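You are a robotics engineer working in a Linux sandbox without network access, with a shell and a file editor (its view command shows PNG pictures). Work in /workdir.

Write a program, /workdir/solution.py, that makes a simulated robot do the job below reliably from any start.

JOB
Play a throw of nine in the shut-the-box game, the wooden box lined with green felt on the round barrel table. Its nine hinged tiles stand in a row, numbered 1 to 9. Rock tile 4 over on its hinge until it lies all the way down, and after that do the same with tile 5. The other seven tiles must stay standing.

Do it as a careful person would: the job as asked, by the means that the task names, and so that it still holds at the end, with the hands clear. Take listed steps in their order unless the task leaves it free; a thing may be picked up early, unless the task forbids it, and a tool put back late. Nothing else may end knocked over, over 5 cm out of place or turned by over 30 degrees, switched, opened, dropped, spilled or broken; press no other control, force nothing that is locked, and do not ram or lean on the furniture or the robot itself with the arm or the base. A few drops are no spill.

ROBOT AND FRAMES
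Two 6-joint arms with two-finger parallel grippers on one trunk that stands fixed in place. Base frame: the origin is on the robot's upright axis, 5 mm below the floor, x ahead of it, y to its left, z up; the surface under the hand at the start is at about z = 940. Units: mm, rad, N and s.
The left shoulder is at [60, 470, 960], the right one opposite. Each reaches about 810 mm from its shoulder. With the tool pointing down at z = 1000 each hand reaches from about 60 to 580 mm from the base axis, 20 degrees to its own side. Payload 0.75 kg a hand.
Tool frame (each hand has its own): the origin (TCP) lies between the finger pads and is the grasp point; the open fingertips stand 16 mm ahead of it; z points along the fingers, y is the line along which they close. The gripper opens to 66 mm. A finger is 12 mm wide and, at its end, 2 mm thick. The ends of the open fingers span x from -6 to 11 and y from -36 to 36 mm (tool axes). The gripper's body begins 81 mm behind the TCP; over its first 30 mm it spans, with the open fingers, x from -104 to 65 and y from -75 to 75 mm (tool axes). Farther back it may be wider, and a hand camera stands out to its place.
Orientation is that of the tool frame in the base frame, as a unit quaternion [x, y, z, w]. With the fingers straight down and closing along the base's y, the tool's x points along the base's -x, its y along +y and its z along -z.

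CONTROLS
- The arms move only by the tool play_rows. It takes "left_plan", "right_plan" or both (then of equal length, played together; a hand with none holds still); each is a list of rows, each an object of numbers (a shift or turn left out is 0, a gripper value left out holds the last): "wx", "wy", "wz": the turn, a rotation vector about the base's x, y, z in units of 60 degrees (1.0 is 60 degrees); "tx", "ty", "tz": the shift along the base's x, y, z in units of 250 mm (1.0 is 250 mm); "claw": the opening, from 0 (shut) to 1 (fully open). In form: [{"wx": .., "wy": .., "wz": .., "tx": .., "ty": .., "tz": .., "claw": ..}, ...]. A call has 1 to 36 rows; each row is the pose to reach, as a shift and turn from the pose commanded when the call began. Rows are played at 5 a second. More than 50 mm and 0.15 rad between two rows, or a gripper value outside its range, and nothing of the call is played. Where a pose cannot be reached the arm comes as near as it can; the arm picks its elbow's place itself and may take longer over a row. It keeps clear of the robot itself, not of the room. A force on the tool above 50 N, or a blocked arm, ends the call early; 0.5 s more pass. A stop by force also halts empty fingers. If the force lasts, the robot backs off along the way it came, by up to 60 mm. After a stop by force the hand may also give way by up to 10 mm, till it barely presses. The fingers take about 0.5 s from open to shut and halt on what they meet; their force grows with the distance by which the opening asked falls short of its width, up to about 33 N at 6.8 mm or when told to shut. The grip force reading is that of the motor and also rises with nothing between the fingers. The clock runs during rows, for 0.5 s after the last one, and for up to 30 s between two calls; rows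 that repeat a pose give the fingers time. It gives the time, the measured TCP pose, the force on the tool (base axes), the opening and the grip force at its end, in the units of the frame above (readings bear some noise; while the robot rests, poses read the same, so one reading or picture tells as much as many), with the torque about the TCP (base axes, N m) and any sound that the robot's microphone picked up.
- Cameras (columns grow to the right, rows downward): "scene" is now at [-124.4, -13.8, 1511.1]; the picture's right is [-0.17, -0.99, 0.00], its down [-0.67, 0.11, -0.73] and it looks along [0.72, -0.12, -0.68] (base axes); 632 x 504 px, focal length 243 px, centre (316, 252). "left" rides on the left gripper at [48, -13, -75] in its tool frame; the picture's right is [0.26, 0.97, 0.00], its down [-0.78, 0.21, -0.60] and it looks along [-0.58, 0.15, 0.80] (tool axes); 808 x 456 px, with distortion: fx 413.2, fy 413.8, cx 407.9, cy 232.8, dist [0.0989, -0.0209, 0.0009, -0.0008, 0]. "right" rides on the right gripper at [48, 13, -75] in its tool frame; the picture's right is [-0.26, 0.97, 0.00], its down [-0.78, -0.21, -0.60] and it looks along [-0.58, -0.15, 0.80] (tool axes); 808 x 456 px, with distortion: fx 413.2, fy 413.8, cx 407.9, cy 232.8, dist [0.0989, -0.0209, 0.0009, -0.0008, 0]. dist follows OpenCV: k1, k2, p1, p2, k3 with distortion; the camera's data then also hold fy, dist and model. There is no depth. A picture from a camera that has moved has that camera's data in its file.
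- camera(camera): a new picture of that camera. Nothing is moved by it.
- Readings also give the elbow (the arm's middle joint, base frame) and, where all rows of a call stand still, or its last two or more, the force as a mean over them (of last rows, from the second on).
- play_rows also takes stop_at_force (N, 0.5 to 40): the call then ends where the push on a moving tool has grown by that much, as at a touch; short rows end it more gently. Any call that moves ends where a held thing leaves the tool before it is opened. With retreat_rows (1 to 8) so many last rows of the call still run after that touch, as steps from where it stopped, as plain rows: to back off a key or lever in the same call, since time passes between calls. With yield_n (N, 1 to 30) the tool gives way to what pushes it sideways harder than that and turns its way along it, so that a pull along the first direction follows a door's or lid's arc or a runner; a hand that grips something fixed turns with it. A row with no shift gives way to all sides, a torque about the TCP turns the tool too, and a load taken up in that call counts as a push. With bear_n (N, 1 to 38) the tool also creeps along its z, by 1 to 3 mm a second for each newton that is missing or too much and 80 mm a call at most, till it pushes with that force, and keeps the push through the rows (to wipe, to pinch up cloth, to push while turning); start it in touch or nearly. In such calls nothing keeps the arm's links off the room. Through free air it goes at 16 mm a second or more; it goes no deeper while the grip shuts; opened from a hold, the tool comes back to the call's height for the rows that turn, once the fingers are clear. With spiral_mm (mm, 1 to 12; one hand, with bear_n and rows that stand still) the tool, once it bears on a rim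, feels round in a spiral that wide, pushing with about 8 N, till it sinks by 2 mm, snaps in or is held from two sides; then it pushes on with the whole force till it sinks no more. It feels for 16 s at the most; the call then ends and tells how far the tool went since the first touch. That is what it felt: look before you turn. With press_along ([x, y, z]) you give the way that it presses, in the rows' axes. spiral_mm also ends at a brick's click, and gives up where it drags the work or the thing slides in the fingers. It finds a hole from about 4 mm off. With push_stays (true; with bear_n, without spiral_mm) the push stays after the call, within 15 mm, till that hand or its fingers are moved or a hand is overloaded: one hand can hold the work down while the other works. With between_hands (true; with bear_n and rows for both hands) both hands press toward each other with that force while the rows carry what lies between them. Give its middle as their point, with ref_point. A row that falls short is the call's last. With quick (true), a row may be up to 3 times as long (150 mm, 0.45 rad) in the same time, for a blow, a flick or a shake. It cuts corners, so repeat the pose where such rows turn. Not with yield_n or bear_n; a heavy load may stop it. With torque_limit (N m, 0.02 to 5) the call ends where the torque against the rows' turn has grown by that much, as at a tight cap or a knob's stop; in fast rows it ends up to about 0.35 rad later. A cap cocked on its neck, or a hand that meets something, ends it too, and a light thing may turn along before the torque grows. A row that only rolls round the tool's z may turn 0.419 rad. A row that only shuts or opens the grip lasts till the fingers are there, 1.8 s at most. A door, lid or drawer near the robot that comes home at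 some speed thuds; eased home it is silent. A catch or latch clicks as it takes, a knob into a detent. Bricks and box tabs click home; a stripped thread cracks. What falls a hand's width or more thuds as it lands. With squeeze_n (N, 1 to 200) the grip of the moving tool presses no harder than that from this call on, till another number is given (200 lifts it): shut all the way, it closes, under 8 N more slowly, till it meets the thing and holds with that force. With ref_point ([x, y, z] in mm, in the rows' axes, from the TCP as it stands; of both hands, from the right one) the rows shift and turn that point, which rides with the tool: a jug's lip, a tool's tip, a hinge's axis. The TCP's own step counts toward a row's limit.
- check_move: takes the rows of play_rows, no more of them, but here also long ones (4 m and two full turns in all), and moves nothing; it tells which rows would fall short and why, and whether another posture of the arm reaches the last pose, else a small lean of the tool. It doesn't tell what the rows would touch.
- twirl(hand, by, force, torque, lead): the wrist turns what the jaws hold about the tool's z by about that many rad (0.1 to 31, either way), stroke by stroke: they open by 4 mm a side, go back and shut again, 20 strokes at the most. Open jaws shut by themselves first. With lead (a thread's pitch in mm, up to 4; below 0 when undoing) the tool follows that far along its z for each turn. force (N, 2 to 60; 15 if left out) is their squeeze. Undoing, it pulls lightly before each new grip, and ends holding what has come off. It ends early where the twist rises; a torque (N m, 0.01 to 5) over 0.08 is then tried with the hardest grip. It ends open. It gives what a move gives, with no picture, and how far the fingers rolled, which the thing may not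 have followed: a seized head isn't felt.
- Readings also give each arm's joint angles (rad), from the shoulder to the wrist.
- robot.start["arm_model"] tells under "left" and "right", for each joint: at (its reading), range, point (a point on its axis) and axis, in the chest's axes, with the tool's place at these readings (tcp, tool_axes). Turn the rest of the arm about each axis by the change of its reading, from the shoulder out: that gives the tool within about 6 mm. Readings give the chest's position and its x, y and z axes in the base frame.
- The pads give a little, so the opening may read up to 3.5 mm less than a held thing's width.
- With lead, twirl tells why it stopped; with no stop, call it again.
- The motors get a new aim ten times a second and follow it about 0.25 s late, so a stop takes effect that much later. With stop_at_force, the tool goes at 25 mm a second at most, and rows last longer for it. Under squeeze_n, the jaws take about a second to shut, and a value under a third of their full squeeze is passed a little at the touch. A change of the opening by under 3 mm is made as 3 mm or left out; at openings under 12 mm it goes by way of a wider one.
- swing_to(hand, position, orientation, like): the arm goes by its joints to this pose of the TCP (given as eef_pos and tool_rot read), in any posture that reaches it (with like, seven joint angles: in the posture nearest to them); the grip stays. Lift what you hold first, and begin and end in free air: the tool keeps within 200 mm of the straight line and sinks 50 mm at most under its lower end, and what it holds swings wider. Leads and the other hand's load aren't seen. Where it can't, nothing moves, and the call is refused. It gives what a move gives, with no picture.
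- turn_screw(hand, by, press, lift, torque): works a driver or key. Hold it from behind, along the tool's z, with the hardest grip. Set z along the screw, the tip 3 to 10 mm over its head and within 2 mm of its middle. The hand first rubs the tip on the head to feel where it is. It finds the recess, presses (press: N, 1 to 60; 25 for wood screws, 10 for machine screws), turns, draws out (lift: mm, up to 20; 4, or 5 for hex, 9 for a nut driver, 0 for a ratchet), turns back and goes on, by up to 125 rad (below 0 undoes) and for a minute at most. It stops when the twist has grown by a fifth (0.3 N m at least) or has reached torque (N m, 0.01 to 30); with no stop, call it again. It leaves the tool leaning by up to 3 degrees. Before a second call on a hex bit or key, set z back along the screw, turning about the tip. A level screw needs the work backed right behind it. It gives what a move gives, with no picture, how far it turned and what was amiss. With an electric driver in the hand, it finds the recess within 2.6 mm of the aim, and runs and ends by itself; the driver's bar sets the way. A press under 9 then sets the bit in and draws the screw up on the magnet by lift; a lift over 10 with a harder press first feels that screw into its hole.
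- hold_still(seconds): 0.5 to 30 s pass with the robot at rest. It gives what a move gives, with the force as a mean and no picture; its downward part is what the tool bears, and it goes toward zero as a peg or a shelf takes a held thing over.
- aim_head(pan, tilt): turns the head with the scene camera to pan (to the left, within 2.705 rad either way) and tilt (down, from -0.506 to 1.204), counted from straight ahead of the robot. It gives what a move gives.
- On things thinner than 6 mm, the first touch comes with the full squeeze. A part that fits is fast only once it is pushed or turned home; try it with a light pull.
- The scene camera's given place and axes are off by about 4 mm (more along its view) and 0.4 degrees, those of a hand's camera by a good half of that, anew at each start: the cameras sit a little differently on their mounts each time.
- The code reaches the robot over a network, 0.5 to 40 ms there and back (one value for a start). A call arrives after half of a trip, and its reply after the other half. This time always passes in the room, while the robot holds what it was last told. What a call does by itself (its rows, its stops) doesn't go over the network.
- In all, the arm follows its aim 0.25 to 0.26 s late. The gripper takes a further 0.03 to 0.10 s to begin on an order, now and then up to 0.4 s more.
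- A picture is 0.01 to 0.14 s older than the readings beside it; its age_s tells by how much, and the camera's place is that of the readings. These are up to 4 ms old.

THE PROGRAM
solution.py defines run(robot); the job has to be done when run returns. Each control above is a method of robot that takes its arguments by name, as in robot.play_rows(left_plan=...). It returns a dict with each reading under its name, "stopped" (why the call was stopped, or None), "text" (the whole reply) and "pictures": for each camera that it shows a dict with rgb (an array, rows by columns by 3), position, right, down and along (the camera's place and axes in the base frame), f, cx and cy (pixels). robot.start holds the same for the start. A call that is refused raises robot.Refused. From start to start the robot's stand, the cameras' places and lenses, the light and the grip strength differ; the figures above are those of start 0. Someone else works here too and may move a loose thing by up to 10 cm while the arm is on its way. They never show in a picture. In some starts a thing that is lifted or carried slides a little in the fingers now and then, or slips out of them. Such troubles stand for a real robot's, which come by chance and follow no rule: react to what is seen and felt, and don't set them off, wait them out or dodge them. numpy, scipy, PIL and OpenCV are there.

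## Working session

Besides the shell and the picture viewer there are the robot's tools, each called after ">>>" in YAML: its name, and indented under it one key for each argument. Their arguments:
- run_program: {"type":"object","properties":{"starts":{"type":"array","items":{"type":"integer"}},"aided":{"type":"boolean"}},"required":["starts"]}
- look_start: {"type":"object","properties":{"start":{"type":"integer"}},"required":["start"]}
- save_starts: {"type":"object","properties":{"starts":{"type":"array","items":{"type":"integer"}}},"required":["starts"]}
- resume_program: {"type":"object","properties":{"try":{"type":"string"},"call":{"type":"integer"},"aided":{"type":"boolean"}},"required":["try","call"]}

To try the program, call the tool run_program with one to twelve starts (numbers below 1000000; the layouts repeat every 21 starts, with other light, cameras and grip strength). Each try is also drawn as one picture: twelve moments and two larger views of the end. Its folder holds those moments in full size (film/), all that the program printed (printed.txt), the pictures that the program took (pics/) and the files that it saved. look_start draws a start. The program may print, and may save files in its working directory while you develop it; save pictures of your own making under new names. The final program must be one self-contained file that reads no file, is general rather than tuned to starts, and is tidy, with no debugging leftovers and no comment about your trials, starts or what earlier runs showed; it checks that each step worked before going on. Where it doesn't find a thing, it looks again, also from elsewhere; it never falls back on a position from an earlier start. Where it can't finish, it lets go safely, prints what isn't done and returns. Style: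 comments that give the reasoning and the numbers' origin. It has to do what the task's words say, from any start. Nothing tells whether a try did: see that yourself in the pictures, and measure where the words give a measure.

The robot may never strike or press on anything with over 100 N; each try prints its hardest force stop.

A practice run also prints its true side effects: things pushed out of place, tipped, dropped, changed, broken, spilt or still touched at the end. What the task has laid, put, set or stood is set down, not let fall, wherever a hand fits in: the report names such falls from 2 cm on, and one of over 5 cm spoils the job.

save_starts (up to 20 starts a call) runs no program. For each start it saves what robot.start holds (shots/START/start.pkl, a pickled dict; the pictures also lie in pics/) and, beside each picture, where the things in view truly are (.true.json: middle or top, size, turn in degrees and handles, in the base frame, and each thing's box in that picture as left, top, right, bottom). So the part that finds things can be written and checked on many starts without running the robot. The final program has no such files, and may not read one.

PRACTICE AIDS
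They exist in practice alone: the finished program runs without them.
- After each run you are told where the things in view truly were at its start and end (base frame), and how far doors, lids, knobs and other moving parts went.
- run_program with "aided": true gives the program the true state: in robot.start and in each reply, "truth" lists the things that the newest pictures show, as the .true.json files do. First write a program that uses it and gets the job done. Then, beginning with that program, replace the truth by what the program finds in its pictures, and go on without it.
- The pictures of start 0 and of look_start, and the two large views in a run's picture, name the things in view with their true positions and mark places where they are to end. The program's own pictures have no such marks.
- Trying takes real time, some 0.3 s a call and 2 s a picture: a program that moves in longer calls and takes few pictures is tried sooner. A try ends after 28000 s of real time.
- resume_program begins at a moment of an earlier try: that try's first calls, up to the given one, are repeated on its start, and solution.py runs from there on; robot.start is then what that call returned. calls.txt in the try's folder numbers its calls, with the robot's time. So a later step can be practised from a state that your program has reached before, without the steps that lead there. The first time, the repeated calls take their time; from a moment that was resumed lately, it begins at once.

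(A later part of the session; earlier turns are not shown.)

```bash
cd /workdir; cat > dev/show.sh <<'E'
# compact view of a trace: dev/show.sh run_dir from to
sed -n "$2,$3p" /workdir/runs/$1/trace.txt | cut -c1-170 | sed -E 's/ +\{/ {/; s/^ +//'
E
sh dev/show.sh 012_start16 14 125
```

```text
9 r d[26 -4 -33] tip[-15.1 -95.4 49.5] F[-21 -12 -5] {}(619 -110 955 y-1)
LOOK 2 r OK ev80 sh0.76 doff[-0.1 0.5 0.1] tw[-0 1 -0] tip[-14.9 -95.0 49.8] {} {}(619 -110 955 y-1)
11 r d[0 0 0] tip[-13.1 -95.0 50.4] w36 F[5 2 5] {}(619 -110 955 y-1)
12 r d[13 -0 -34] tip[-0.6 -94.4 21.0] F[3 2 7] {}(619 -110 955 y-1)
13 r d[1 -1 -5] tip[-0.3 -93.9 15.8] F[3 3 7] {}(619 -110 955 y-1)
14 r d[0 0 0] tip[-0.0 -94.5 14.9] w10 F[3 3 9] {}(619 -110 955 y-1)
== slide [-85.4  89.9   0. ]
15 r d[-12 13 -3] tip[-3.5 -91.5 14.7] F[24 9 14] {}(616 -107 955 y-2)
16 r d[-21 23 -2] tip[-18.6 -72.9 14.5] F[22 10 14] {}(598 -85 955 y-2)
17 r d[-15 13 -2] tip[-16.0 -81.9 14.2] F[3 -4 6] {}(583 -72 955 y-2)
18 r d[-11 13 -2] tip[-10.7 -81.1 14.0] F[18 7 15] {}(572 -59 955 y-2)
19 r d[-13 13 -1] tip[-12.3 -80.8 14.0] F[17 8 12] {}(560 -45 955 y-1)
20 r d[-13 11 -1] tip[-14.6 -83.2 13.5] F[6 -2 10] {}(547 -34 955 y-2)
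21 r d[-11 13 -1] tip[-11.5 -82.4 13.1] F[18 10 17] {}(535 -21 955 y-2)
22 r d[-0 0 -1] tip[-0.0 -94.5 13.1] F[18 11 17] {}(535 -21 955 y-2)
23 r d[-0 0 -1] tip[-0.0 -94.5 13.1] F[17 11 17] {}(535 -21 955 y-2)
24 r d[12 -10 12] tip[-0.1 -94.7 13.2] F[-17 -15 -0] {}(535 -21 955 y-2)
== survey left
25 l d[140 -304 -87] tip[-120.8 120.7 110.6] F[-12 13 -7] {}(535 -21 955 y-2)
LOOK 3 l OK ev253 sh0.68 doff[-4.0 -0.4 0.2] tw[-2 2 -0] tip[-124.6 120.5 110.6] {} {}(535 -21 955 y-2)
== slide [-2.8  2.9  0. ]
== lay_down 4
27 l d[50 36 -18] tip[-73.5 152.2 93.4] F[7 -6 8] {}(535 -21 955 y-2)
LOOK 4 l OK ev281 sh0.71 doff[1.7 0.9 1.1] tw[-3 1 0] tip[-71.8 153.1 94.5] {} {}(535 -21 955 y-2)
29 l d[0 0 0] tip[-72.0 153.1 94.1] w0 F[8 -5 8] {}(535 -21 955 y-2)
30 l d[24 -29 -32] tip[-49.5 129.3 61.5] F[-15 14 -4] {}(535 -21 955 y-2)
31 l d[2 -5 1] tip[-45.5 123.1 63.1] F[-17 13 -8] {}(535 -21 955 y-2)
LOOK 5 l OK ev154 sh0.70 doff[0.3 1.0 -0.7] tw[-3 0 0] tip[-45.4 123.9 62.5] {} {}(535 -21 955 y-2)
33 l d[12 -22 -10] tip[-32.9 102.2 51.3] F[-19 15 -8] {}(535 -21 955 y-2)
LOOK 6 l OK ev171 sh0.74 doff[0.3 0.2 0.1] tw[-3 1 0] tip[-32.7 102.8 51.4] {} {}(535 -21 955 y-2)
35 l d[-0 -4 -0] tip[-32.7 98.3 52.3] F[-19 17 -8] | r d[0 0 -0] F[-17 -14 -0] {}(535 -21 955 y-2)
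36 l d[-0 -4 -0] tip[-32.7 94.6 51.5] F[-18 16 -7] | r d[0 0 -0] F[-16 -16 -1] {}(535 -21 955 y-2)
37 l d[-0 -4 0] tip[-32.2 91.7 50.8] F[-19 17 -7] | r d[0 0 -0] F[-16 -15 0] {}(535 -21 955 y-2)
LOOK 7 l OK ev165 sh0.72 doff[0.0 0.2 -0.2] tw[-3 1 0] tip[-32.1 92.2 50.7] {} {}(535 -21 955 y-2)
39 l d[-0 -4 0] tip[-31.7 87.4 51.2] F[-19 18 -8] | r d[0 0 -0] F[-2 -2 4] {}(535 -21 955 y-2)
40 l d[-0 -4 -0] tip[-31.4 86.3 51.7] F[-17 17 -4] | r d[-0 -0 -0] F[3 4 7] {}(536 -22 955 y-2)
41 l d[-2 -5 -0] tip[-31.5 85.8 51.6] F[-5 10 1] | r d[-3 3 0] F[6 4 9] {}(537 -23 955 y-2)
LOOK 8 l OK ev171 sh0.71 doff[0.3 0.3 -0.1] tw[-3 1 -0] tip[-32.2 87.0 51.4] {} {}(537 -23 955 y-2)
43 l d[-2 -5 -0] tip[-32.1 86.9 51.5] F[-22 25 -6] | r d[-4 4 0] F[8 1 8] {}(537 -23 955 y-2)
44 l d[-2 -5 -0] tip[-31.7 86.2 51.4] F[-22 27 -6] | r d[-4 5 0] F[18 9 12] {}(537 -23 955 y-2)
45 l d[-2 -5 -0] tip[-31.2 85.1 52.0] F[-23 32 -6] | r d[-4 5 0] F[15 3 11] {4: 1.5}(537 -24 955 y-2)
LOOK 9 l OK ev159 sh0.69 doff[-0.7 0.2 0.2] tw[-3 1 0] tip[-32.3 85.9 52.0] {} {4: 1.5}(537 -24 955 y-2)
47 l d[-3 -5 -0] tip[-32.2 85.1 52.3] F[-20 29 -2] | r d[-5 6 0] F[15 -1 10] {4: 2.4}(537 -24 955 y-2)
48 l d[-3 -4 1] tip[-32.3 82.0 53.5] F[-18 32 -4] | r d[-5 6 0] F[13 -6 9] {4: 6.5}(537 -24 955 y-2)
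49 l d[-0 -4 2] tip[-32.2 76.4 54.6] F[-19 32 -7] | r d[-2 2 0] F[19 -1 10] {4: 13.7}(537 -24 955 y-2)
LOOK 10 l OK ev144 sh0.61 doff[-0.1 0.9 0.2] tw[-3 1 0] tip[-31.9 77.0 54.9] {4: 13.0} {4: 13.7}(537 -24 955 y-2)
51 l d[0 -4 1] tip[-31.3 75.1 54.2] F[-21 36 -8] | r d[-2 2 0] F[-1 -22 1] {4: 17.7}(536 -24 955 y-2)
52 l d[-2 -3 2] tip[-31.4 71.9 54.7] F[-10 26 -2] | r d[-1 2 -0] F[-2 -24 1] {4: 22.3}(534 -24 955 y-2)
53 l d[-3 -3 2] tip[-31.1 63.7 56.5] F[6 9 7] | r d[1 2 0] F[4 -10 7] {4: 37.9}(524 -12 955 y0)
LOOK 11 l OK ev112 sh0.49 doff[2.0 3.5 2.0] tw[-2 0 -1] tip[-21.5 56.3 58.5] {4: 42.0} {4: 38.3}(523 -12 955 y0)
55 l d[-8 -3 -12] tip[-22.0 54.0 58.0] F[24 -4 17] | r d[9 -10 0] F[5 -1 13] {4: 41.4}(522 -10 955 y1)
56 l d[-9 -3 -5] tip[-27.0 49.4 58.2] F[20 2 13] | r d[10 -12 0] F[7 8 14] {4: 41.5}(518 -12 955 y3)
57 l d[-5 -4 -5] tip[-35.9 45.8 58.1] F[0 17 5] | r d[6 -8 0] F[-8 -7 5] {4: 41.5}(513 -15 955 y7)
LOOK 12 l FAIL ev84 sh0.43 doff[0.0 0.0 0.0] tw[-2 0 -1] tip[-37.4 48.6 58.1] {4: 42.0} {4: 41.5}(513 -15 955 y7)
59 l d[3 -3 -4] tip[-38.8 42.8 57.9] F[-6 23 5] | r d[7 -8 1] F[-9 -5 3] {4: 41.6}(513 -19 955 y9)
60 l d[7 -2 -5] tip[-41.4 39.6 57.5] F[-10 24 7] | r d[4 -4 1] F[-18 -13 0] {4: 41.7}(515 -25 955 y10)
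61 l d[11 -2 -6] tip[-39.7 38.8 49.0] F[-14 23 6] | r d[-1 2 1] F[-25 -22 -5] {4: 46.6}(516 -27 955 y11)
LOOK 13 l FAIL ev32 sh0.32 doff[0.0 0.0 0.0] tw[-2 0 -1] tip[-41.5 40.1 49.0] {4: 42.0} {4: 46.6}(516 -27 955 y11)
63 l d[9 -1 -8] tip[-35.6 40.0 38.4] F[-14 24 7] | r d[-1 1 1] F[4 5 9] {4: 47.7}(518 -27 955 y11)
64 l d[6 -4 -4] tip[-30.8 35.5 35.0] F[-16 25 8] | r d[-2 -0 1] F[14 12 11] {4: 48.1}(519 -28 955 y11)
65 l d[1 -4 -3] tip[-28.5 34.0 32.4] F[-11 20 11] | r d[-4 2 1] F[13 8 7] {4: 48.5}(518 -28 955 y11)
LOOK 14 l FAIL ev9 sh0.28 doff[0.0 0.0 0.0] tw[-2 0 -1] tip[-28.4 34.2 32.4] {4: 42.0} {4: 48.5}(518 -28 955 y11)
67 l d[-1 -3 -4] tip[-29.4 31.4 32.3] F[-14 24 10] | r d[-4 2 1] F[-10 -16 -7] {4: 48.6}(517 -31 955 y10)
68 l d[-7 -6 -5] tip[-24.3 33.2 31.3] F[-1 15 16] | r d[-3 8 1] F[-3 -14 -1] {4: 49.3}(516 -31 955 y10)
69 l d[-7 -5 -2] tip[-23.1 32.0 30.5] F[8 10 20] | r d[-2 6 1] F[5 -7 7] {4: 51.0}(516 -31 955 y10)
LOOK 15 l FAIL ev17 sh0.30 doff[0.0 0.0 0.0] tw[-2 0 -1] tip[-23.6 31.8 30.5] {4: 42.0} {4: 51.0}(516 -31 955 y10)
71 l d[-7 -4 -3] tip[-24.7 32.8 28.6] F[10 12 19] | r d[-2 6 1] F[6 -8 6] {4: 54.4}(515 -27 955 y11)
72 l d[-5 -1 -4] tip[-25.4 29.0 28.6] F[29 -7 30] | r d[-1 2 1] F[-4 -19 -0] {4: 54.6}(514 -27 955 y11)
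73 l d[-6 -2 -7] tip[-26.1 28.7 28.4] F[8 17 22] | r d[-2 2 1] F[-12 -29 -6] {4: 54.9}(513 -26 955 y11)
LOOK 16 l FAIL ev11 sh0.28 doff[0.0 0.0 0.0] tw[-2 0 -1] tip[-25.5 28.1 28.3] {4: 42.0} {4: 54.9}(513 -26 955 y11)
75 l d[-6 -2 -7] tip[-25.5 29.5 28.0] F[-14 15 -7] | r d[-2 2 1] F[-11 -10 -5] stopped in row 3 (left hand): the force on the tool passed its limit at 50 N (the readin
!! TROUBLE lay_down stopped in row 3 (left hand): the force on the tool passed its limit at 50 N (the readings are from after the stop); the commanded pose is now the mea
== park left
76 l d[-2 2 72] tip[-22.4 26.0 80.0] F[7 -5 -5] {4: 56.4}(512 -24 955 y11)
77 l d[-2 2 20] tip[-22.4 25.9 100.9] F[9 -9 -2] {4: 56.4}(512 -24 955 y11)
78 l d[-231 393 98] tip[-269.4 415.3 232.7] F[10 -6 10] {4: 56.4}(512 -24 955 y11)
== park right
79 r d[0 0 0] tip[0.1 -94.9 13.1] w36 F[-14 -12 -5] {4: 56.4}(512 -24 955 y11)
80 r d[-2 -1 87] tip[4.4 -93.8 80.4] F[0 -1 -8] {4: 56.4}(512 -24 955 y11)
81 r d[-2 -2 19] tip[3.3 -93.8 102.9] F[13 12 3] {4: 56.4}(512 -24 955 y11)
82 r d[-255 -284 96] tip[-253.0 -384.5 225.2] F[8 5 5] {4: 56.4}(512 -24 955 y11)
FIND [512.7 -25.  937.8] 11.1 ev83 sh0.60 {4: 56.4}(512 -24 955 y11)
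== survey right range(1, 10)
85 r d[95 330 -113] tip[-152.5 -19.8 113.0] F[-8 -13 -5] {4: 56.4}(512 -24 955 y11)
86 r d[0 0 0] tip[-153.0 -19.9 112.6] w66 F[-5 -8 -6] {4: 56.4}(512 -24 955 y11)
LOOK 17 r OK ev245 sh0.69 doff[2.4 -7.0 -4.4] tw[-0 1 0] tip[-150.4 -26.5 108.6] {4: 56.0} {4: 56.4}(512 -24 955 y11)
== hold
88 r d[122 -46 -24] tip[-39.7 -90.9 84.7] F[-15 -16 -9] {4: 56.4}(512 -24 955 y11)
LOOK 18 r OK ev94 sh0.81 doff[-0.1 1.0 -0.3] tw[-0 1 -0] tip[-39.8 -90.1 84.6] {} {4: 56.4}(512 -24 955 y11)
90 r d[25 -0 -35] tip[-16.3 -96.7 49.5] F[-14 -12 -3] {4: 56.4}(512 -24 955 y11)
LOOK 19 r OK ev88 sh0.81 doff[0.6 0.7 0.0] tw[-0 1 -0] tip[-15.7 -95.8 49.7] {} {4: 56.4}(512 -24 955 y11)
92 r d[0 0 0] tip[-15.7 -95.8 49.6] w36 F[-16 -12 -4] {4: 56.4}(512 -24 955 y11)
93 r d[15 4 -34] tip[-0.6 -94.1 15.7] F[-16 -12 -2] {4: 56.4}(512 -24 955 y11)
94 r d[0 0 0] tip[1.1 -94.6 16.4] w10 F[-7 -5 2] {4: 56.4}(512 -23 955 y11)
== slide [0. 0. 0.]
== survey left
95 l d[99 -328 -115] tip[-121.5 122.2 111.8] F[-11 17 -8] {4: 56.4}(512 -23 955 y11)
96 l d[0 0 0] tip[-121.2 121.8 112.1] w66 F[-10 16 -7] {4: 56.4}(512 -23 955 y11)
LOOK 20 l OK ev249 sh0.66 doff[-4.2 1.1 1.9] tw[-1 3 -1] tip[-125.1 122.8 113.9] {} {4: 56.4}(512 -23 955 y11)
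== slide [0. 0. 0.]
== lay_down 4
98 l d[42 45 -21] tip[-72.0 153.0 80.4] F[13 -16 5] {4: 56.4}(512 -23 955 y11)
99 l d[-3 4 12] tip[-72.0 157.2 93.0] F[13 -15 6] {4: 56.4}(512 -23 955 y11)
LOOK 21 l OK ev279 sh0.72 doff[3.5 -2.5 -4.9] tw[-2 1 0] tip[-68.5 154.8 88.1] {} {4: 56.4}(512 -23 955 y11)
101 l d[0 0 0] tip[-67.9 155.2 88.1] w0 F[13 -12 4] {4: 56.4}(512 -23 955 y11)
102 l d[27 -27 -26] tip[-52.0 127.3 73.8] F[-14 13 -7] {4: 56.4}(512 -23 955 y11)
103 l d[5 -2 -11] tip[-47.5 124.5 62.9] F[-14 14 -7] {4: 56.4}(512 -23 955 y11)
LOOK 22 l OK ev156 sh0.72 doff[0.8 -0.1 0.6] tw[-2 1 -0] tip[-46.7 124.6 63.2] {} {4: 56.4}(512 -23 955 y11)
105 l d[17 -19 -11] tip[-31.9 102.3 51.7] F[-14 16 -7] {4: 56.4}(512 -23 955 y11)
LOOK 23 l OK ev134 sh0.65 doff[0.3 0.9 -0.0] tw[-2 1 -0] tip[-31.5 103.4 51.5] {} {4: 56.4}(512 -23 955 y11)
107 l d[1 -4 0] tip[-30.8 99.9 52.1] F[-14 17 -7] | r d[-0 -0 0] F[5 5 6] {4: 56.4}(512 -23 955 y11)
108 l d[1 -4 0] tip[-31.8 96.4 51.5] F[-9 11 -2] | r d[-0 -0 -0] F[4 4 7] {4: 56.4}(512 -23 955 y11)
```

View /workdir/runs/012_start16/film.png

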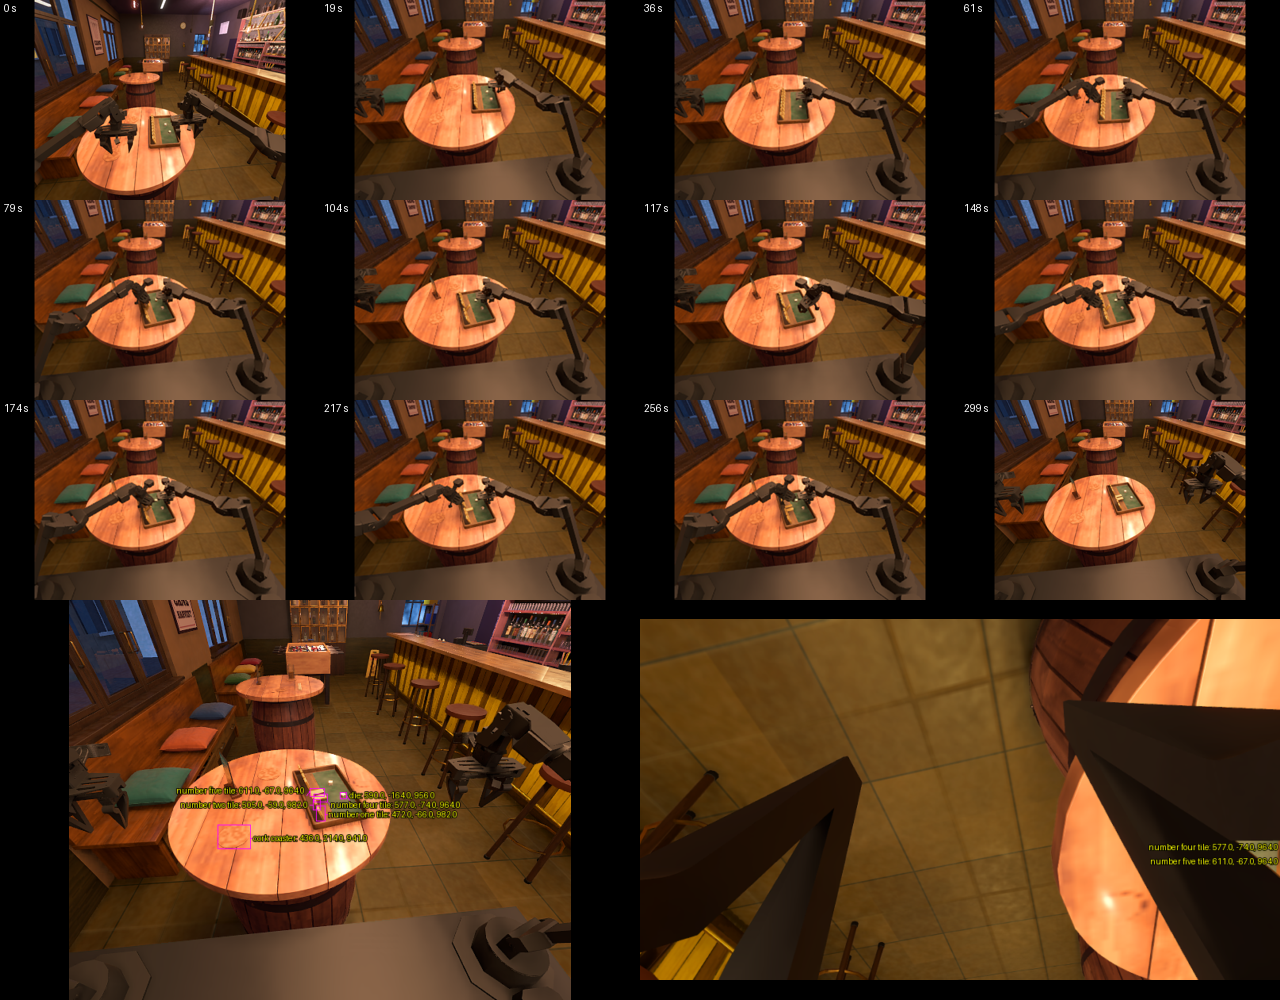

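```bash
cd /workdir; cat src/b_arm.py
```

```text
# ---------------------------------------------------------------------------
# An arm
# ---------------------------------------------------------------------------
SHOULDERS = {"left": np.array([60.0, 470.0, 960.0]), "right": np.array([60.0, -470.0, 960.0])}
WRIST = np.array([0.0, 0.0, -200.0])   # the wrist's centre in the tool frame, from the arm model
# The wrist gets 605 mm from the shoulder, but near that, joint friction reads as a large force.
EASY_REACH = 578.0
SHOULDER_STIFFNESS = 150e3   # N mm/rad: at 770 mm a blocked tip gains 1 N per 4 mm of command
UP = np.array([0.0, 0.0, 1.0])


class Trouble(Exception):
    """A step did not work out."""


def attitude(heading, tilt):
    """Tool axes with the fingers tilted from straight down toward a heading (degrees).

    The fingers close level, and the camera rides on their low side.
    """
    return turn([0, 0, np.radians(heading)]) @ turn([0, np.pi - np.radians(tilt), 0])


def change_between(start, end):
    """The shift and turn from one pose to another, as six numbers."""
    return np.r_[end.place - start.place, turn_between(start.axes, end.axes)]


def play(robot, plans):
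    """Plays the rows given for each arm together."""
    reply = robot.play_rows(**{arm.side + "_plan": rows for arm, rows in plans.items()})
    for arm in plans:
        arm.take_readings(reply)
    if reply["stopped"]:
        raise Trouble(reply["stopped"])


def drive(robot, changes):
    """Changes each arm's commanded pose by its six numbers."""
    shift, rotation = np.linalg.norm(np.reshape([*changes.values()], (-1, 2, 3)), axis=2).max(0)
    # Rows may be 50 mm and 0.15 rad apart; small moves are near things and go slower.
    count = int(1 + max(shift / 35, rotation / 0.11, min(shift / 8, 4)))
    shares = [*np.arange(1, count + 1) / count, 1.0]
    units = np.repeat([250, np.radians(60)], 3)
    plans = {}
    for arm, change in changes.items():
        arm.ordered = arm.ordered + change
        plans[arm] = [dict(zip(("tx", "ty", "tz", "wx", "wy", "wz"), (share * change / units).tolist()))
                      for share in shares]
    play(robot, plans)


class Arm:
    """Moves one fingertip in the base frame.

    The readings are off by millimetres and degrees, so pictures keep a
    correction up to date: `offset` for the tip and `twist` for the axes.
    """

    def __init__(self, robot, side):
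        self.robot, self.side, self.shoulder = robot, side, SHOULDERS[side]
        self.take_readings(robot.start)
        self.forget_correction()
        self.mark_unloaded()
        picture = Picture(robot.start["pictures"][side])
        self.told_mount, self.mount = seen_from(self.tool, picture.pose), None
        self.calibrate(picture)

    def take_readings(self, reply):
        self.tool = Pose(Rotation.from_quat(reply[self.side + "_tool_rot"]).as_matrix(),
                         np.array(reply[self.side + "_eef_pos"]))
        self.width = reply[self.side + "_grip_width"]

    @property
    def tip(self):
        return self.tool.place + self.tool.axes @ TIP + self.offset

    @property
    def axes(self):
        return self.twist @ self.tool.axes

    # ----- the hand's camera -----

    def picture(self):
        picture = Picture(self.robot.camera(camera=self.side)["pictures"][self.side])
        self.tool = frame_holding(picture.pose, self.told_mount)   # it may have crept on since
        return picture

    def calibrate(self, picture):
        """Finds how the camera sits on its mount, by the open fingers' outlines."""
        guess = self.told_mount
        fit = Search(picture, lambda eye: finger_edges(OPEN_WIDTH), guess, guess.place,
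                     [0.25] * 3 + [2.5] * 3).best(2000)
        if fit.share > 0.6:
            self.mount = fit.pose

    def camera_pose(self):
        return Pose(self.axes @ self.mount.axes, self.tip + self.axes @ (self.mount.place - TIP))

    def correct(self, camera):
        """Takes on the correction by which the camera comes to lie where it was found."""
        true = frame_holding(camera, self.mount)
        self.offset = self.offset + true.place + true.axes @ TIP - self.tip
        self.twist = true.axes @ self.tool.axes.T

    def forget_correction(self):
        self.offset, self.twist = np.zeros(3), np.eye(3)

    # ----- reach -----

    def overreach(self, tip, axes):
        """By how much the wrist would lie beyond its easy reach in that pose."""
        wrist = tip - self.offset + self.twist.T @ axes @ (WRIST - TIP)
        return np.linalg.norm(wrist - self.shoulder) - EASY_REACH

    def reaching(self, tip, heading, tilts):
        """The first of these tilts' attitudes with which the tip gets there."""
        for tilt in tilts:
            if self.overreach(tip, attitude(heading, tilt)) <= 0:
                return attitude(heading, tilt)
        raise Trouble(f"the {self.side} arm does not reach that far")

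    # ----- changes of the command -----

    def lack(self, tip, axes):
        """What the tool still lacks of this pose."""
        axes = self.twist.T @ axes
        return change_between(self.tool, Pose(axes, tip - self.offset - axes @ TIP))

    def swing(self, shift):
        """A turn about the shoulder alone that moves the tip by `shift`, across the arm."""
        out = self.tip - self.shoulder
        rotation = np.cross(out, shift) / (out @ out)
        return np.r_[np.cross(rotation, self.tool.place - self.shoulder), rotation]

    def lean(self, force):
        """What makes a blocked tip push harder by `force`.

        The nearly straight arm is stiff along its length and soft across it.  Without
        this, a push would act along the arm and the tip would skid.
        """
        return self.swing(force * ((self.tip - self.shoulder) ** 2).sum() / SHOULDER_STIFFNESS)

    def mark_unloaded(self):
        self.unloaded, self.ordered = self.tool, np.zeros(6)

    @property
    def strain(self):
        """How far the command has run ahead of the tool since it was last unloaded."""
        return self.ordered - change_between(self.unloaded, self.tool)

    # ----- moves -----

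    def move(self, tip, axes, within=4.0):
        """Brings the tip to its place.

        Joint friction holds the tool up to 30 mm off its command.  Adding each
        remaining error to the command winds that up and never overshoots.
        """
        for _ in range(8):
            drive(self.robot, {self: self.lack(tip, axes)})
            if np.linalg.norm(self.tip - tip) < within:
                return
        if np.linalg.norm(self.tip - tip) > within + 4:
            raise Trouble(f"the {self.side} hand is held up")

    def lift(self, height):
        """Raises the tip to that height by turning the shoulder alone.

        The shoulder has the most friction.  Unless it is already on its way up,
        it lags when the arm draws back, and the tip dips by some 25 mm.
        """
        for _ in range(6):
            if self.tip[2] < height:
                drive(self.robot, {self: self.swing((height + 10 - self.tip[2]) * UP)})
        if self.tip[2] < height:
            raise Trouble(f"the {self.side} hand is caught")

    def grip(self, width):
        if abs(self.width - width) > 3:
            play(self.robot, {self: [{"claw": width / OPEN_WIDTH}] * 4})
```

```bash
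cd /workdir; cat src/c_game.py; cat dev/trace.py; cat dev/show.sh dev/build.sh
```

```text
# ---------------------------------------------------------------------------
# The job
# ---------------------------------------------------------------------------
THROW = (4, 5)
PARKED = {"left": np.array([270.0, 400.0, 1140.0]), "right": np.array([270.0, -400.0, 1140.0])}
HEAD_VIEWS = [(-0.1, 0.68), (0.3, 0.8), (-0.5, 0.8)]
# Tip (box frame), heading and tilt from which a hand's camera sees the whole row.
VIEWS = {"right": [([-145, -15, 115], 36, 30), ([-120, -55, 135], 45, 32)],
         "left": [([-115, 115, 115], -45, 24), ([-135, 140, 105], -42, 33)]}
WIDE, NARROW = [3] * 3 + [12] * 3, [1.2] * 3 + [4] * 3
CLEAR_HEIGHT = 90.0
PINCH_OPENING = 36.0
STROKE_HEADING = -55.0
STROKE_TILT = {4: 30.0, 5: 35.0}
STROKE_ASIDE = {4: 3.0, 5: 0.0}

Stroke = namedtuple("Stroke", "angles tips")


def push_direction(angle):
    return turn([np.radians(max(angle - TILE_LEAN, 0)), 0, 0]) @ [0, -1, 0]


def plan_stroke(tile):
    end = np.vstack([finger_corners(side, 0, 0) - TIP for side in (-1, 1)])
    end = end @ attitude(STROKE_HEADING, STROKE_TILT[tile]).T
    angles, tips = [], []
    for angle in np.arange(0, TILE_DOWN + 10, 2):
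        inward = -tile_block(tile, angle).axes[:, 1]
        proud = ((end - end.mean(0)) @ inward).max()
        angles.append(angle)
        tips.append(tile_point(tile, angle, 38, TILE_THICK / 2 + proud) - end.mean(0)
                    + [STROKE_ASIDE[tile], 0, 0])
    lead_in = [tips[0] + [0, gap, 0] for gap in range(18, 0, -2)]
    return Stroke(np.array([0] * len(lead_in) + angles), np.array(lead_in + tips))


class Game:
    def __init__(self, robot):
        self.robot = robot
        self.left, self.right = Arm(robot, "left"), Arm(robot, "right")
        self.angles = dict.fromkeys(TILES, 0.0)
        self.box = self.home = None
        self.holding = False

    def to_base(self, point):
        return self.box.place + self.box.axes @ np.asarray(point, float)

    def tip_of(self, arm):
        return self.box.axes.T @ (arm.tip - self.box.place)

    @property
    def yaw(self):
        return np.degrees(np.arctan2(self.box.axes[1, 0], self.box.axes[0, 0]))

    # ----- seeing -----

    def locate(self):
        for pan, tilt in HEAD_VIEWS:
            self.robot.aim_head(pan=pan, tilt=tilt)
            picture = Picture(self.robot.camera(camera="scene")["pictures"]["scene"])
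            box, fit = find_box(picture, self.angles)
            if fit.share > 0.35:
                break
        else:
            raise Trouble("the game is not in view")
        if self.box is None:
            self.home = box.place
        elif np.linalg.norm(box.place - self.box.place) > 25:
            self.home = self.home + box.place - self.box.place
        self.box = box

    def look(self, arm, spread, measure=()):
        picture = arm.picture()
        picture.mask_fingers(arm.mount, arm.width)
        search = Search(picture, lambda eye: box_edges(self.angles, eye),
                        seen_from(self.box, arm.camera_pose()), self.tip_of(arm), spread)
        fit = search.best(20000 if spread is WIDE else 4000)
        if fit.share < 0.45 or fit.evidence < 30:
            return False
        arm.correct(Pose(self.box.axes @ fit.pose.axes, self.to_base(fit.pose.place)))
        found = {tile: measure_tile(picture, fit.pose, self.angles, tile) for tile in measure}
        self.angles.update({tile: angle for tile, angle in found.items() if angle is not None})
        return None not in found.values()

    def survey(self, arm, measure=()):
        for tip, heading, tilt in VIEWS[arm.side]:
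            tip = self.to_base(tip)
            arm.move(tip, arm.reaching(tip, self.yaw + heading, range(tilt, 65)), within=12)
            arm.grip(OPEN_WIDTH)
            if arm.mount is None:
                arm.calibrate(arm.picture())
            if arm.mount is not None and self.look(arm, WIDE, measure):
                return
        raise Trouble(f"the {arm.side} hand's camera does not make out the game")

    def approach(self, arm, point, axes, within):
        arm.move(self.to_base(point), axes, within)
        if not (self.look(arm, NARROW) or self.look(arm, WIDE)):
            raise Trouble(f"the {arm.side} hand has lost sight of the game")

    # ----- the box -----

    def hold(self):
        arm, x, y = self.right, 0.0, WALL_THICK / 2 - BOX_HALF[1]
        axes = arm.reaching(self.to_base([x, y, 40]), self.yaw, range(25, 51))
        self.approach(arm, [x - 40, y, 85], axes, 8)
        self.approach(arm, [x - 15, y, 50], axes, 4)
        arm.grip(PINCH_OPENING)
        arm.move(self.to_base([x, y, 16]), axes, within=2.5)
        self.holding = True
        arm.grip(0)
        if abs(arm.width - WALL_THICK) > 4:
            raise Trouble("the fingers missed the front wall")

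    def drive_holding(self, changes):
        place = self.box.place - self.right.tip
        try:
            drive(self.robot, changes)
        finally:
            self.box = Pose(self.box.axes, np.r_[(place + self.right.tip)[:2], self.box.place[2]])

    def slide(self, shift):
        arm, start, axes = self.right, self.right.tip, self.right.axes
        shift = shift * [1, 1, 0]
        if np.linalg.norm(shift) < 6:
            return
        arm.mark_unloaded()
        for share in [*np.linspace(0, 1, 2 + int(np.linalg.norm(shift) / 20))[1:], 1, 1]:
            bearing_down = arm.lean(-UP * (arm.strain[2] > -20))
            self.drive_holding({arm: arm.lack(start + share * shift, axes) + bearing_down})
        self.drive_holding({arm: -arm.strain})
        if np.linalg.norm(arm.tip - start - shift) > 10 or abs(arm.width - WALL_THICK) > 4:
            raise Trouble("the game did not slide along")

    def bring_within_reach(self, tile):
        arm, axes = self.left, attitude(self.yaw + STROKE_HEADING, STROKE_TILT[tile])
        tips = [self.to_base(tip) for tip in plan_stroke(tile).tips]
        toward = (arm.shoulder - tips[-1]) * [1, 1, 0]
        shift = np.zeros(3)
        while max(arm.overreach(tip + shift, axes) for tip in tips) > 0:
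            shift += 2 * toward / np.linalg.norm(toward)
        self.slide(shift)

    # ----- the tiles -----

    def lay_down(self, tile):
        arm, holder, stroke = self.left, self.right, plan_stroke(tile)
        axes = attitude(self.yaw + STROKE_HEADING, STROKE_TILT[tile])
        self.approach(arm, stroke.tips[0] + [-40, 55, 40], axes, 10)
        arm.grip(0)
        self.approach(arm, stroke.tips[0] + [-14, 22, 10], axes, 5)
        self.approach(arm, stroke.tips[0], axes, 3)
        arm.mark_unloaded()
        holder.mark_unloaded()
        held = holder.tip, holder.axes
        force, push, stalls = 0.0, np.zeros(3), 0
        for count in range(60):
            tip = self.tip_of(arm)
            index = np.linalg.norm(stroke.tips - tip, axis=1)[:-1].argmin()
            angle = stroke.angles[index]
            if force >= 28 or angle > TILE_DOWN - 8 and stalls > 2:
                break
            ahead = stroke.tips[index + 1] - stroke.tips[index]
            ahead /= np.linalg.norm(ahead)
            aside = stroke.tips[index] - tip
            aside -= ahead * (aside @ ahead)
            aside *= 1 - 2 / max(np.linalg.norm(aside), 2)
            force += 2 if stalls else 0
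            more = self.box.axes @ push_direction(angle) * force - push
            push += more
            goal = self.to_base(tip + aside + ahead * (2 if stalls else 4))
            self.drive_holding({arm: arm.lack(goal, axes) + arm.lean(more),
                                holder: holder.lack(*held) - holder.lean(more * [1, 1, 0])})
            stalls = 0 if (self.tip_of(arm) - tip) @ ahead > 1.2 else stalls + 1
            if count % 3 == 2:
                self.look(arm, NARROW, [tile])
        self.drive_holding({each: -each.strain for each in (arm, holder)})
        arm.lift(self.box.place[2] + CLEAR_HEIGHT)

    # ----- the whole -----

    def park(self, arm):
        if arm is self.right and self.holding:
            arm.grip(PINCH_OPENING)
            self.holding = False
        if self.box is not None:
            arm.lift(self.box.place[2] + CLEAR_HEIGHT)
        if np.linalg.norm(arm.tip - PARKED[arm.side]) > 50:
            arm.move(PARKED[arm.side], attitude(0, 0), within=40)
        arm.forget_correction()

    def undone(self):
        return [tile for tile in THROW if self.angles[tile] < TILE_DOWN - 4]

    def advance(self):
        self.park(self.left)
        self.park(self.right)
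        self.locate()
        self.survey(self.right, TILES)
        if not self.undone() and np.linalg.norm(self.box.place - self.home) < 20:
            return True
        self.hold()
        if self.undone():
            self.bring_within_reach(self.undone()[0])
            self.survey(self.left)
        for tile in self.undone():
            self.bring_within_reach(tile)
            self.lay_down(tile)
            self.survey(self.left, THROW)
            if tile in self.undone():
                raise Trouble(f"tile {tile} stopped at {self.angles[tile]:.0f} degrees")
        self.park(self.left)
        self.slide(self.home - self.box.place)
        return False


def run(robot):
    game = Game(robot)
    for _ in range(4):
        try:
            if game.advance():
                break
        except (Trouble, robot.Refused) as trouble:
            print(f"Trying again: {trouble}")
    game.park(game.left)
    game.park(game.right)


# ======== development tracing ========
import pickle, time
np.set_printoptions(precision=1, suppress=True, linewidth=200)
_N={'one':1,'two':2,'three':3,'four':4,'five':5,'six':6,'seven':7,'eight':8,'nine':9}
_S={'truth':{},'log':[],'game':None,'box':None,'calls':0}
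_F=open('trace.txt','w')
def _pr(*a): print(*a,file=_F,flush=True)
def _truth(r):
    for x in r.get('truth') or []:
        if 'tile' in x['name']: _S['truth'][_N[x['name'].split()[1]]]=x['now']
        if x['name']=='dice game': _S['box']='(%.0f %.0f %.0f y%.0f)'%(*x['centre'],x['yaw'])
def _t(): return str({k:v for k,v in sorted(_S['truth'].items()) if abs(v)>.15})+_S['box'] if _S['box'] else ''
def _v(a,p=1): return '['+' '.join('%.*f'%(p,x) for x in a)+']'
_play=play
def play(robot,plans):
    try: _play(robot,plans)
    finally:
        r=_S['reply']; g=_S['game']; out=[]
        for a,rows in plans.items():
            d=np.array([rows[-1].get(k,0) for k in('tx','ty','tz')])*250
            if out: out.append('| r d'+_v(d,0)+' F'+_v(r['right_wrist_force'],0))
            else: out.append(a.side[0]+' d'+_v(d,0)+' tip'+_v(g.tip_of(a) if g.box else a.tip)+(' w%.0f'%a.width if 'claw' in rows[0] else '')+' F'+_v(r[a.side+'_wrist_force'],0))
        _pr('  ',_S['calls'],*out,r['stopped'] or '',_t(),*([r['text']] if any(w in r['text'] for w in('clear','short','reach')) else []))
_best=Search.best
def _b(self,n):
    f=_best(self,n); _S['fit']=f; return f
Search.best=_b
_look=Game.look
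def _l(self,arm,spread,measure=(),*a,**k):
    o,A=arm.offset.copy(),dict(self.angles); g=seen_from(self.box,arm.camera_pose()); tip=self.tip_of(arm)
    out=_look(self,arm,spread,measure,*a,**k); f=_S['fit']; i=len(_S['log'])
    _pr('LOOK',i,arm.side[0],'OK' if out else 'FAIL','ev%.0f sh%.2f'%(f.evidence,f.share),'doff'+_v(self.box.axes.T@(arm.offset-o)),'tw'+_v(np.degrees(turn_between(np.eye(3),arm.twist)),0),'tip'+_v(self.tip_of(arm)),{n:self.angles[n] for n in measure if abs(self.angles[n])>2},_t())
    _S['log'].append(dict(side=arm.side,shot=_S['shot'],mount=tuple(arm.mount),width=arm.width,guess=tuple(g),tip=tip,spread=list(spread),angles=A,after=dict(self.angles),truth=dict(_S['truth']),fit=tuple(f.pose),ev=f.evidence,share=f.share,measure=list(measure),ok=out,doff=arm.offset-o))
    return out
Game.look=_l
def _wrap(name):
    f=getattr(Game,name)
    def w(self,*a,**k):
        _pr('==',name,*[getattr(x,'side',x) for x in a[:2]])
        try: return f(self,*a,**k)
        except Trouble as e: _pr('!! TROUBLE',name,e); raise
    setattr(Game,name,w)
for _n in('survey','hold','slide','lay_down','park','stand_up'):
    if hasattr(Game,_n): _wrap(_n)
_init=Game.__init__
def _i(self,robot): _S['game']=self; _init(self,robot)
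Game.__init__=_i
_cal=Arm.calibrate
def _c(self,p):
    _cal(self,p); _pr('CAL',self.side,'sh%.2f'%_S['fit'].share,_S['fit'].pose.place-self.told_mount.place)
Arm.calibrate=_c
_fb=find_box
def find_box(p,a):
    b,f=_fb(p,a); _pr('FIND',b.place,np.degrees(np.arctan2(b.axes[1,0],b.axes[0,0])).round(1),'ev%.0f sh%.2f'%(f.evidence,f.share),_t()); return b,f
class _Proxy:
    def __init__(s,r): s._r=r
    def __getattr__(s,k): return getattr(s._r,k)
    def aim_head(s,**k): _S['calls']+=1; return s._r.aim_head(**k)
    def play_rows(s,**k):
        r=s._r.play_rows(**k); _S['calls']+=1; _truth(r); _S['reply']=r; return r
    def camera(s,camera):
        r=s._r.camera(camera=camera); _truth(r); _S['calls']+=1; _S['shot']=dict({k:v for k,v in r['pictures'][camera].items() if k!='rgb'},n=_S['calls']); return r
_run=run
def run(robot):
    _truth(robot.start)
    try: _run(_Proxy(robot))
    finally: pickle.dump(_S['log'],open('log.pkl','wb'))
# compact view of a trace: dev/show.sh run_dir from to
sed -n "$2,$3p" /workdir/runs/$1/trace.txt | cut -c1-170 | sed -E 's/ +\{/ {/; s/^ +//'
cd /workdir; cat src/a_vision.py src/b_arm.py src/c_game.py > solution.py
[ "$1" = final ] || cat dev/trace.py >> solution.py
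python3 -c "import solution" && rm -rf __pycache__
```

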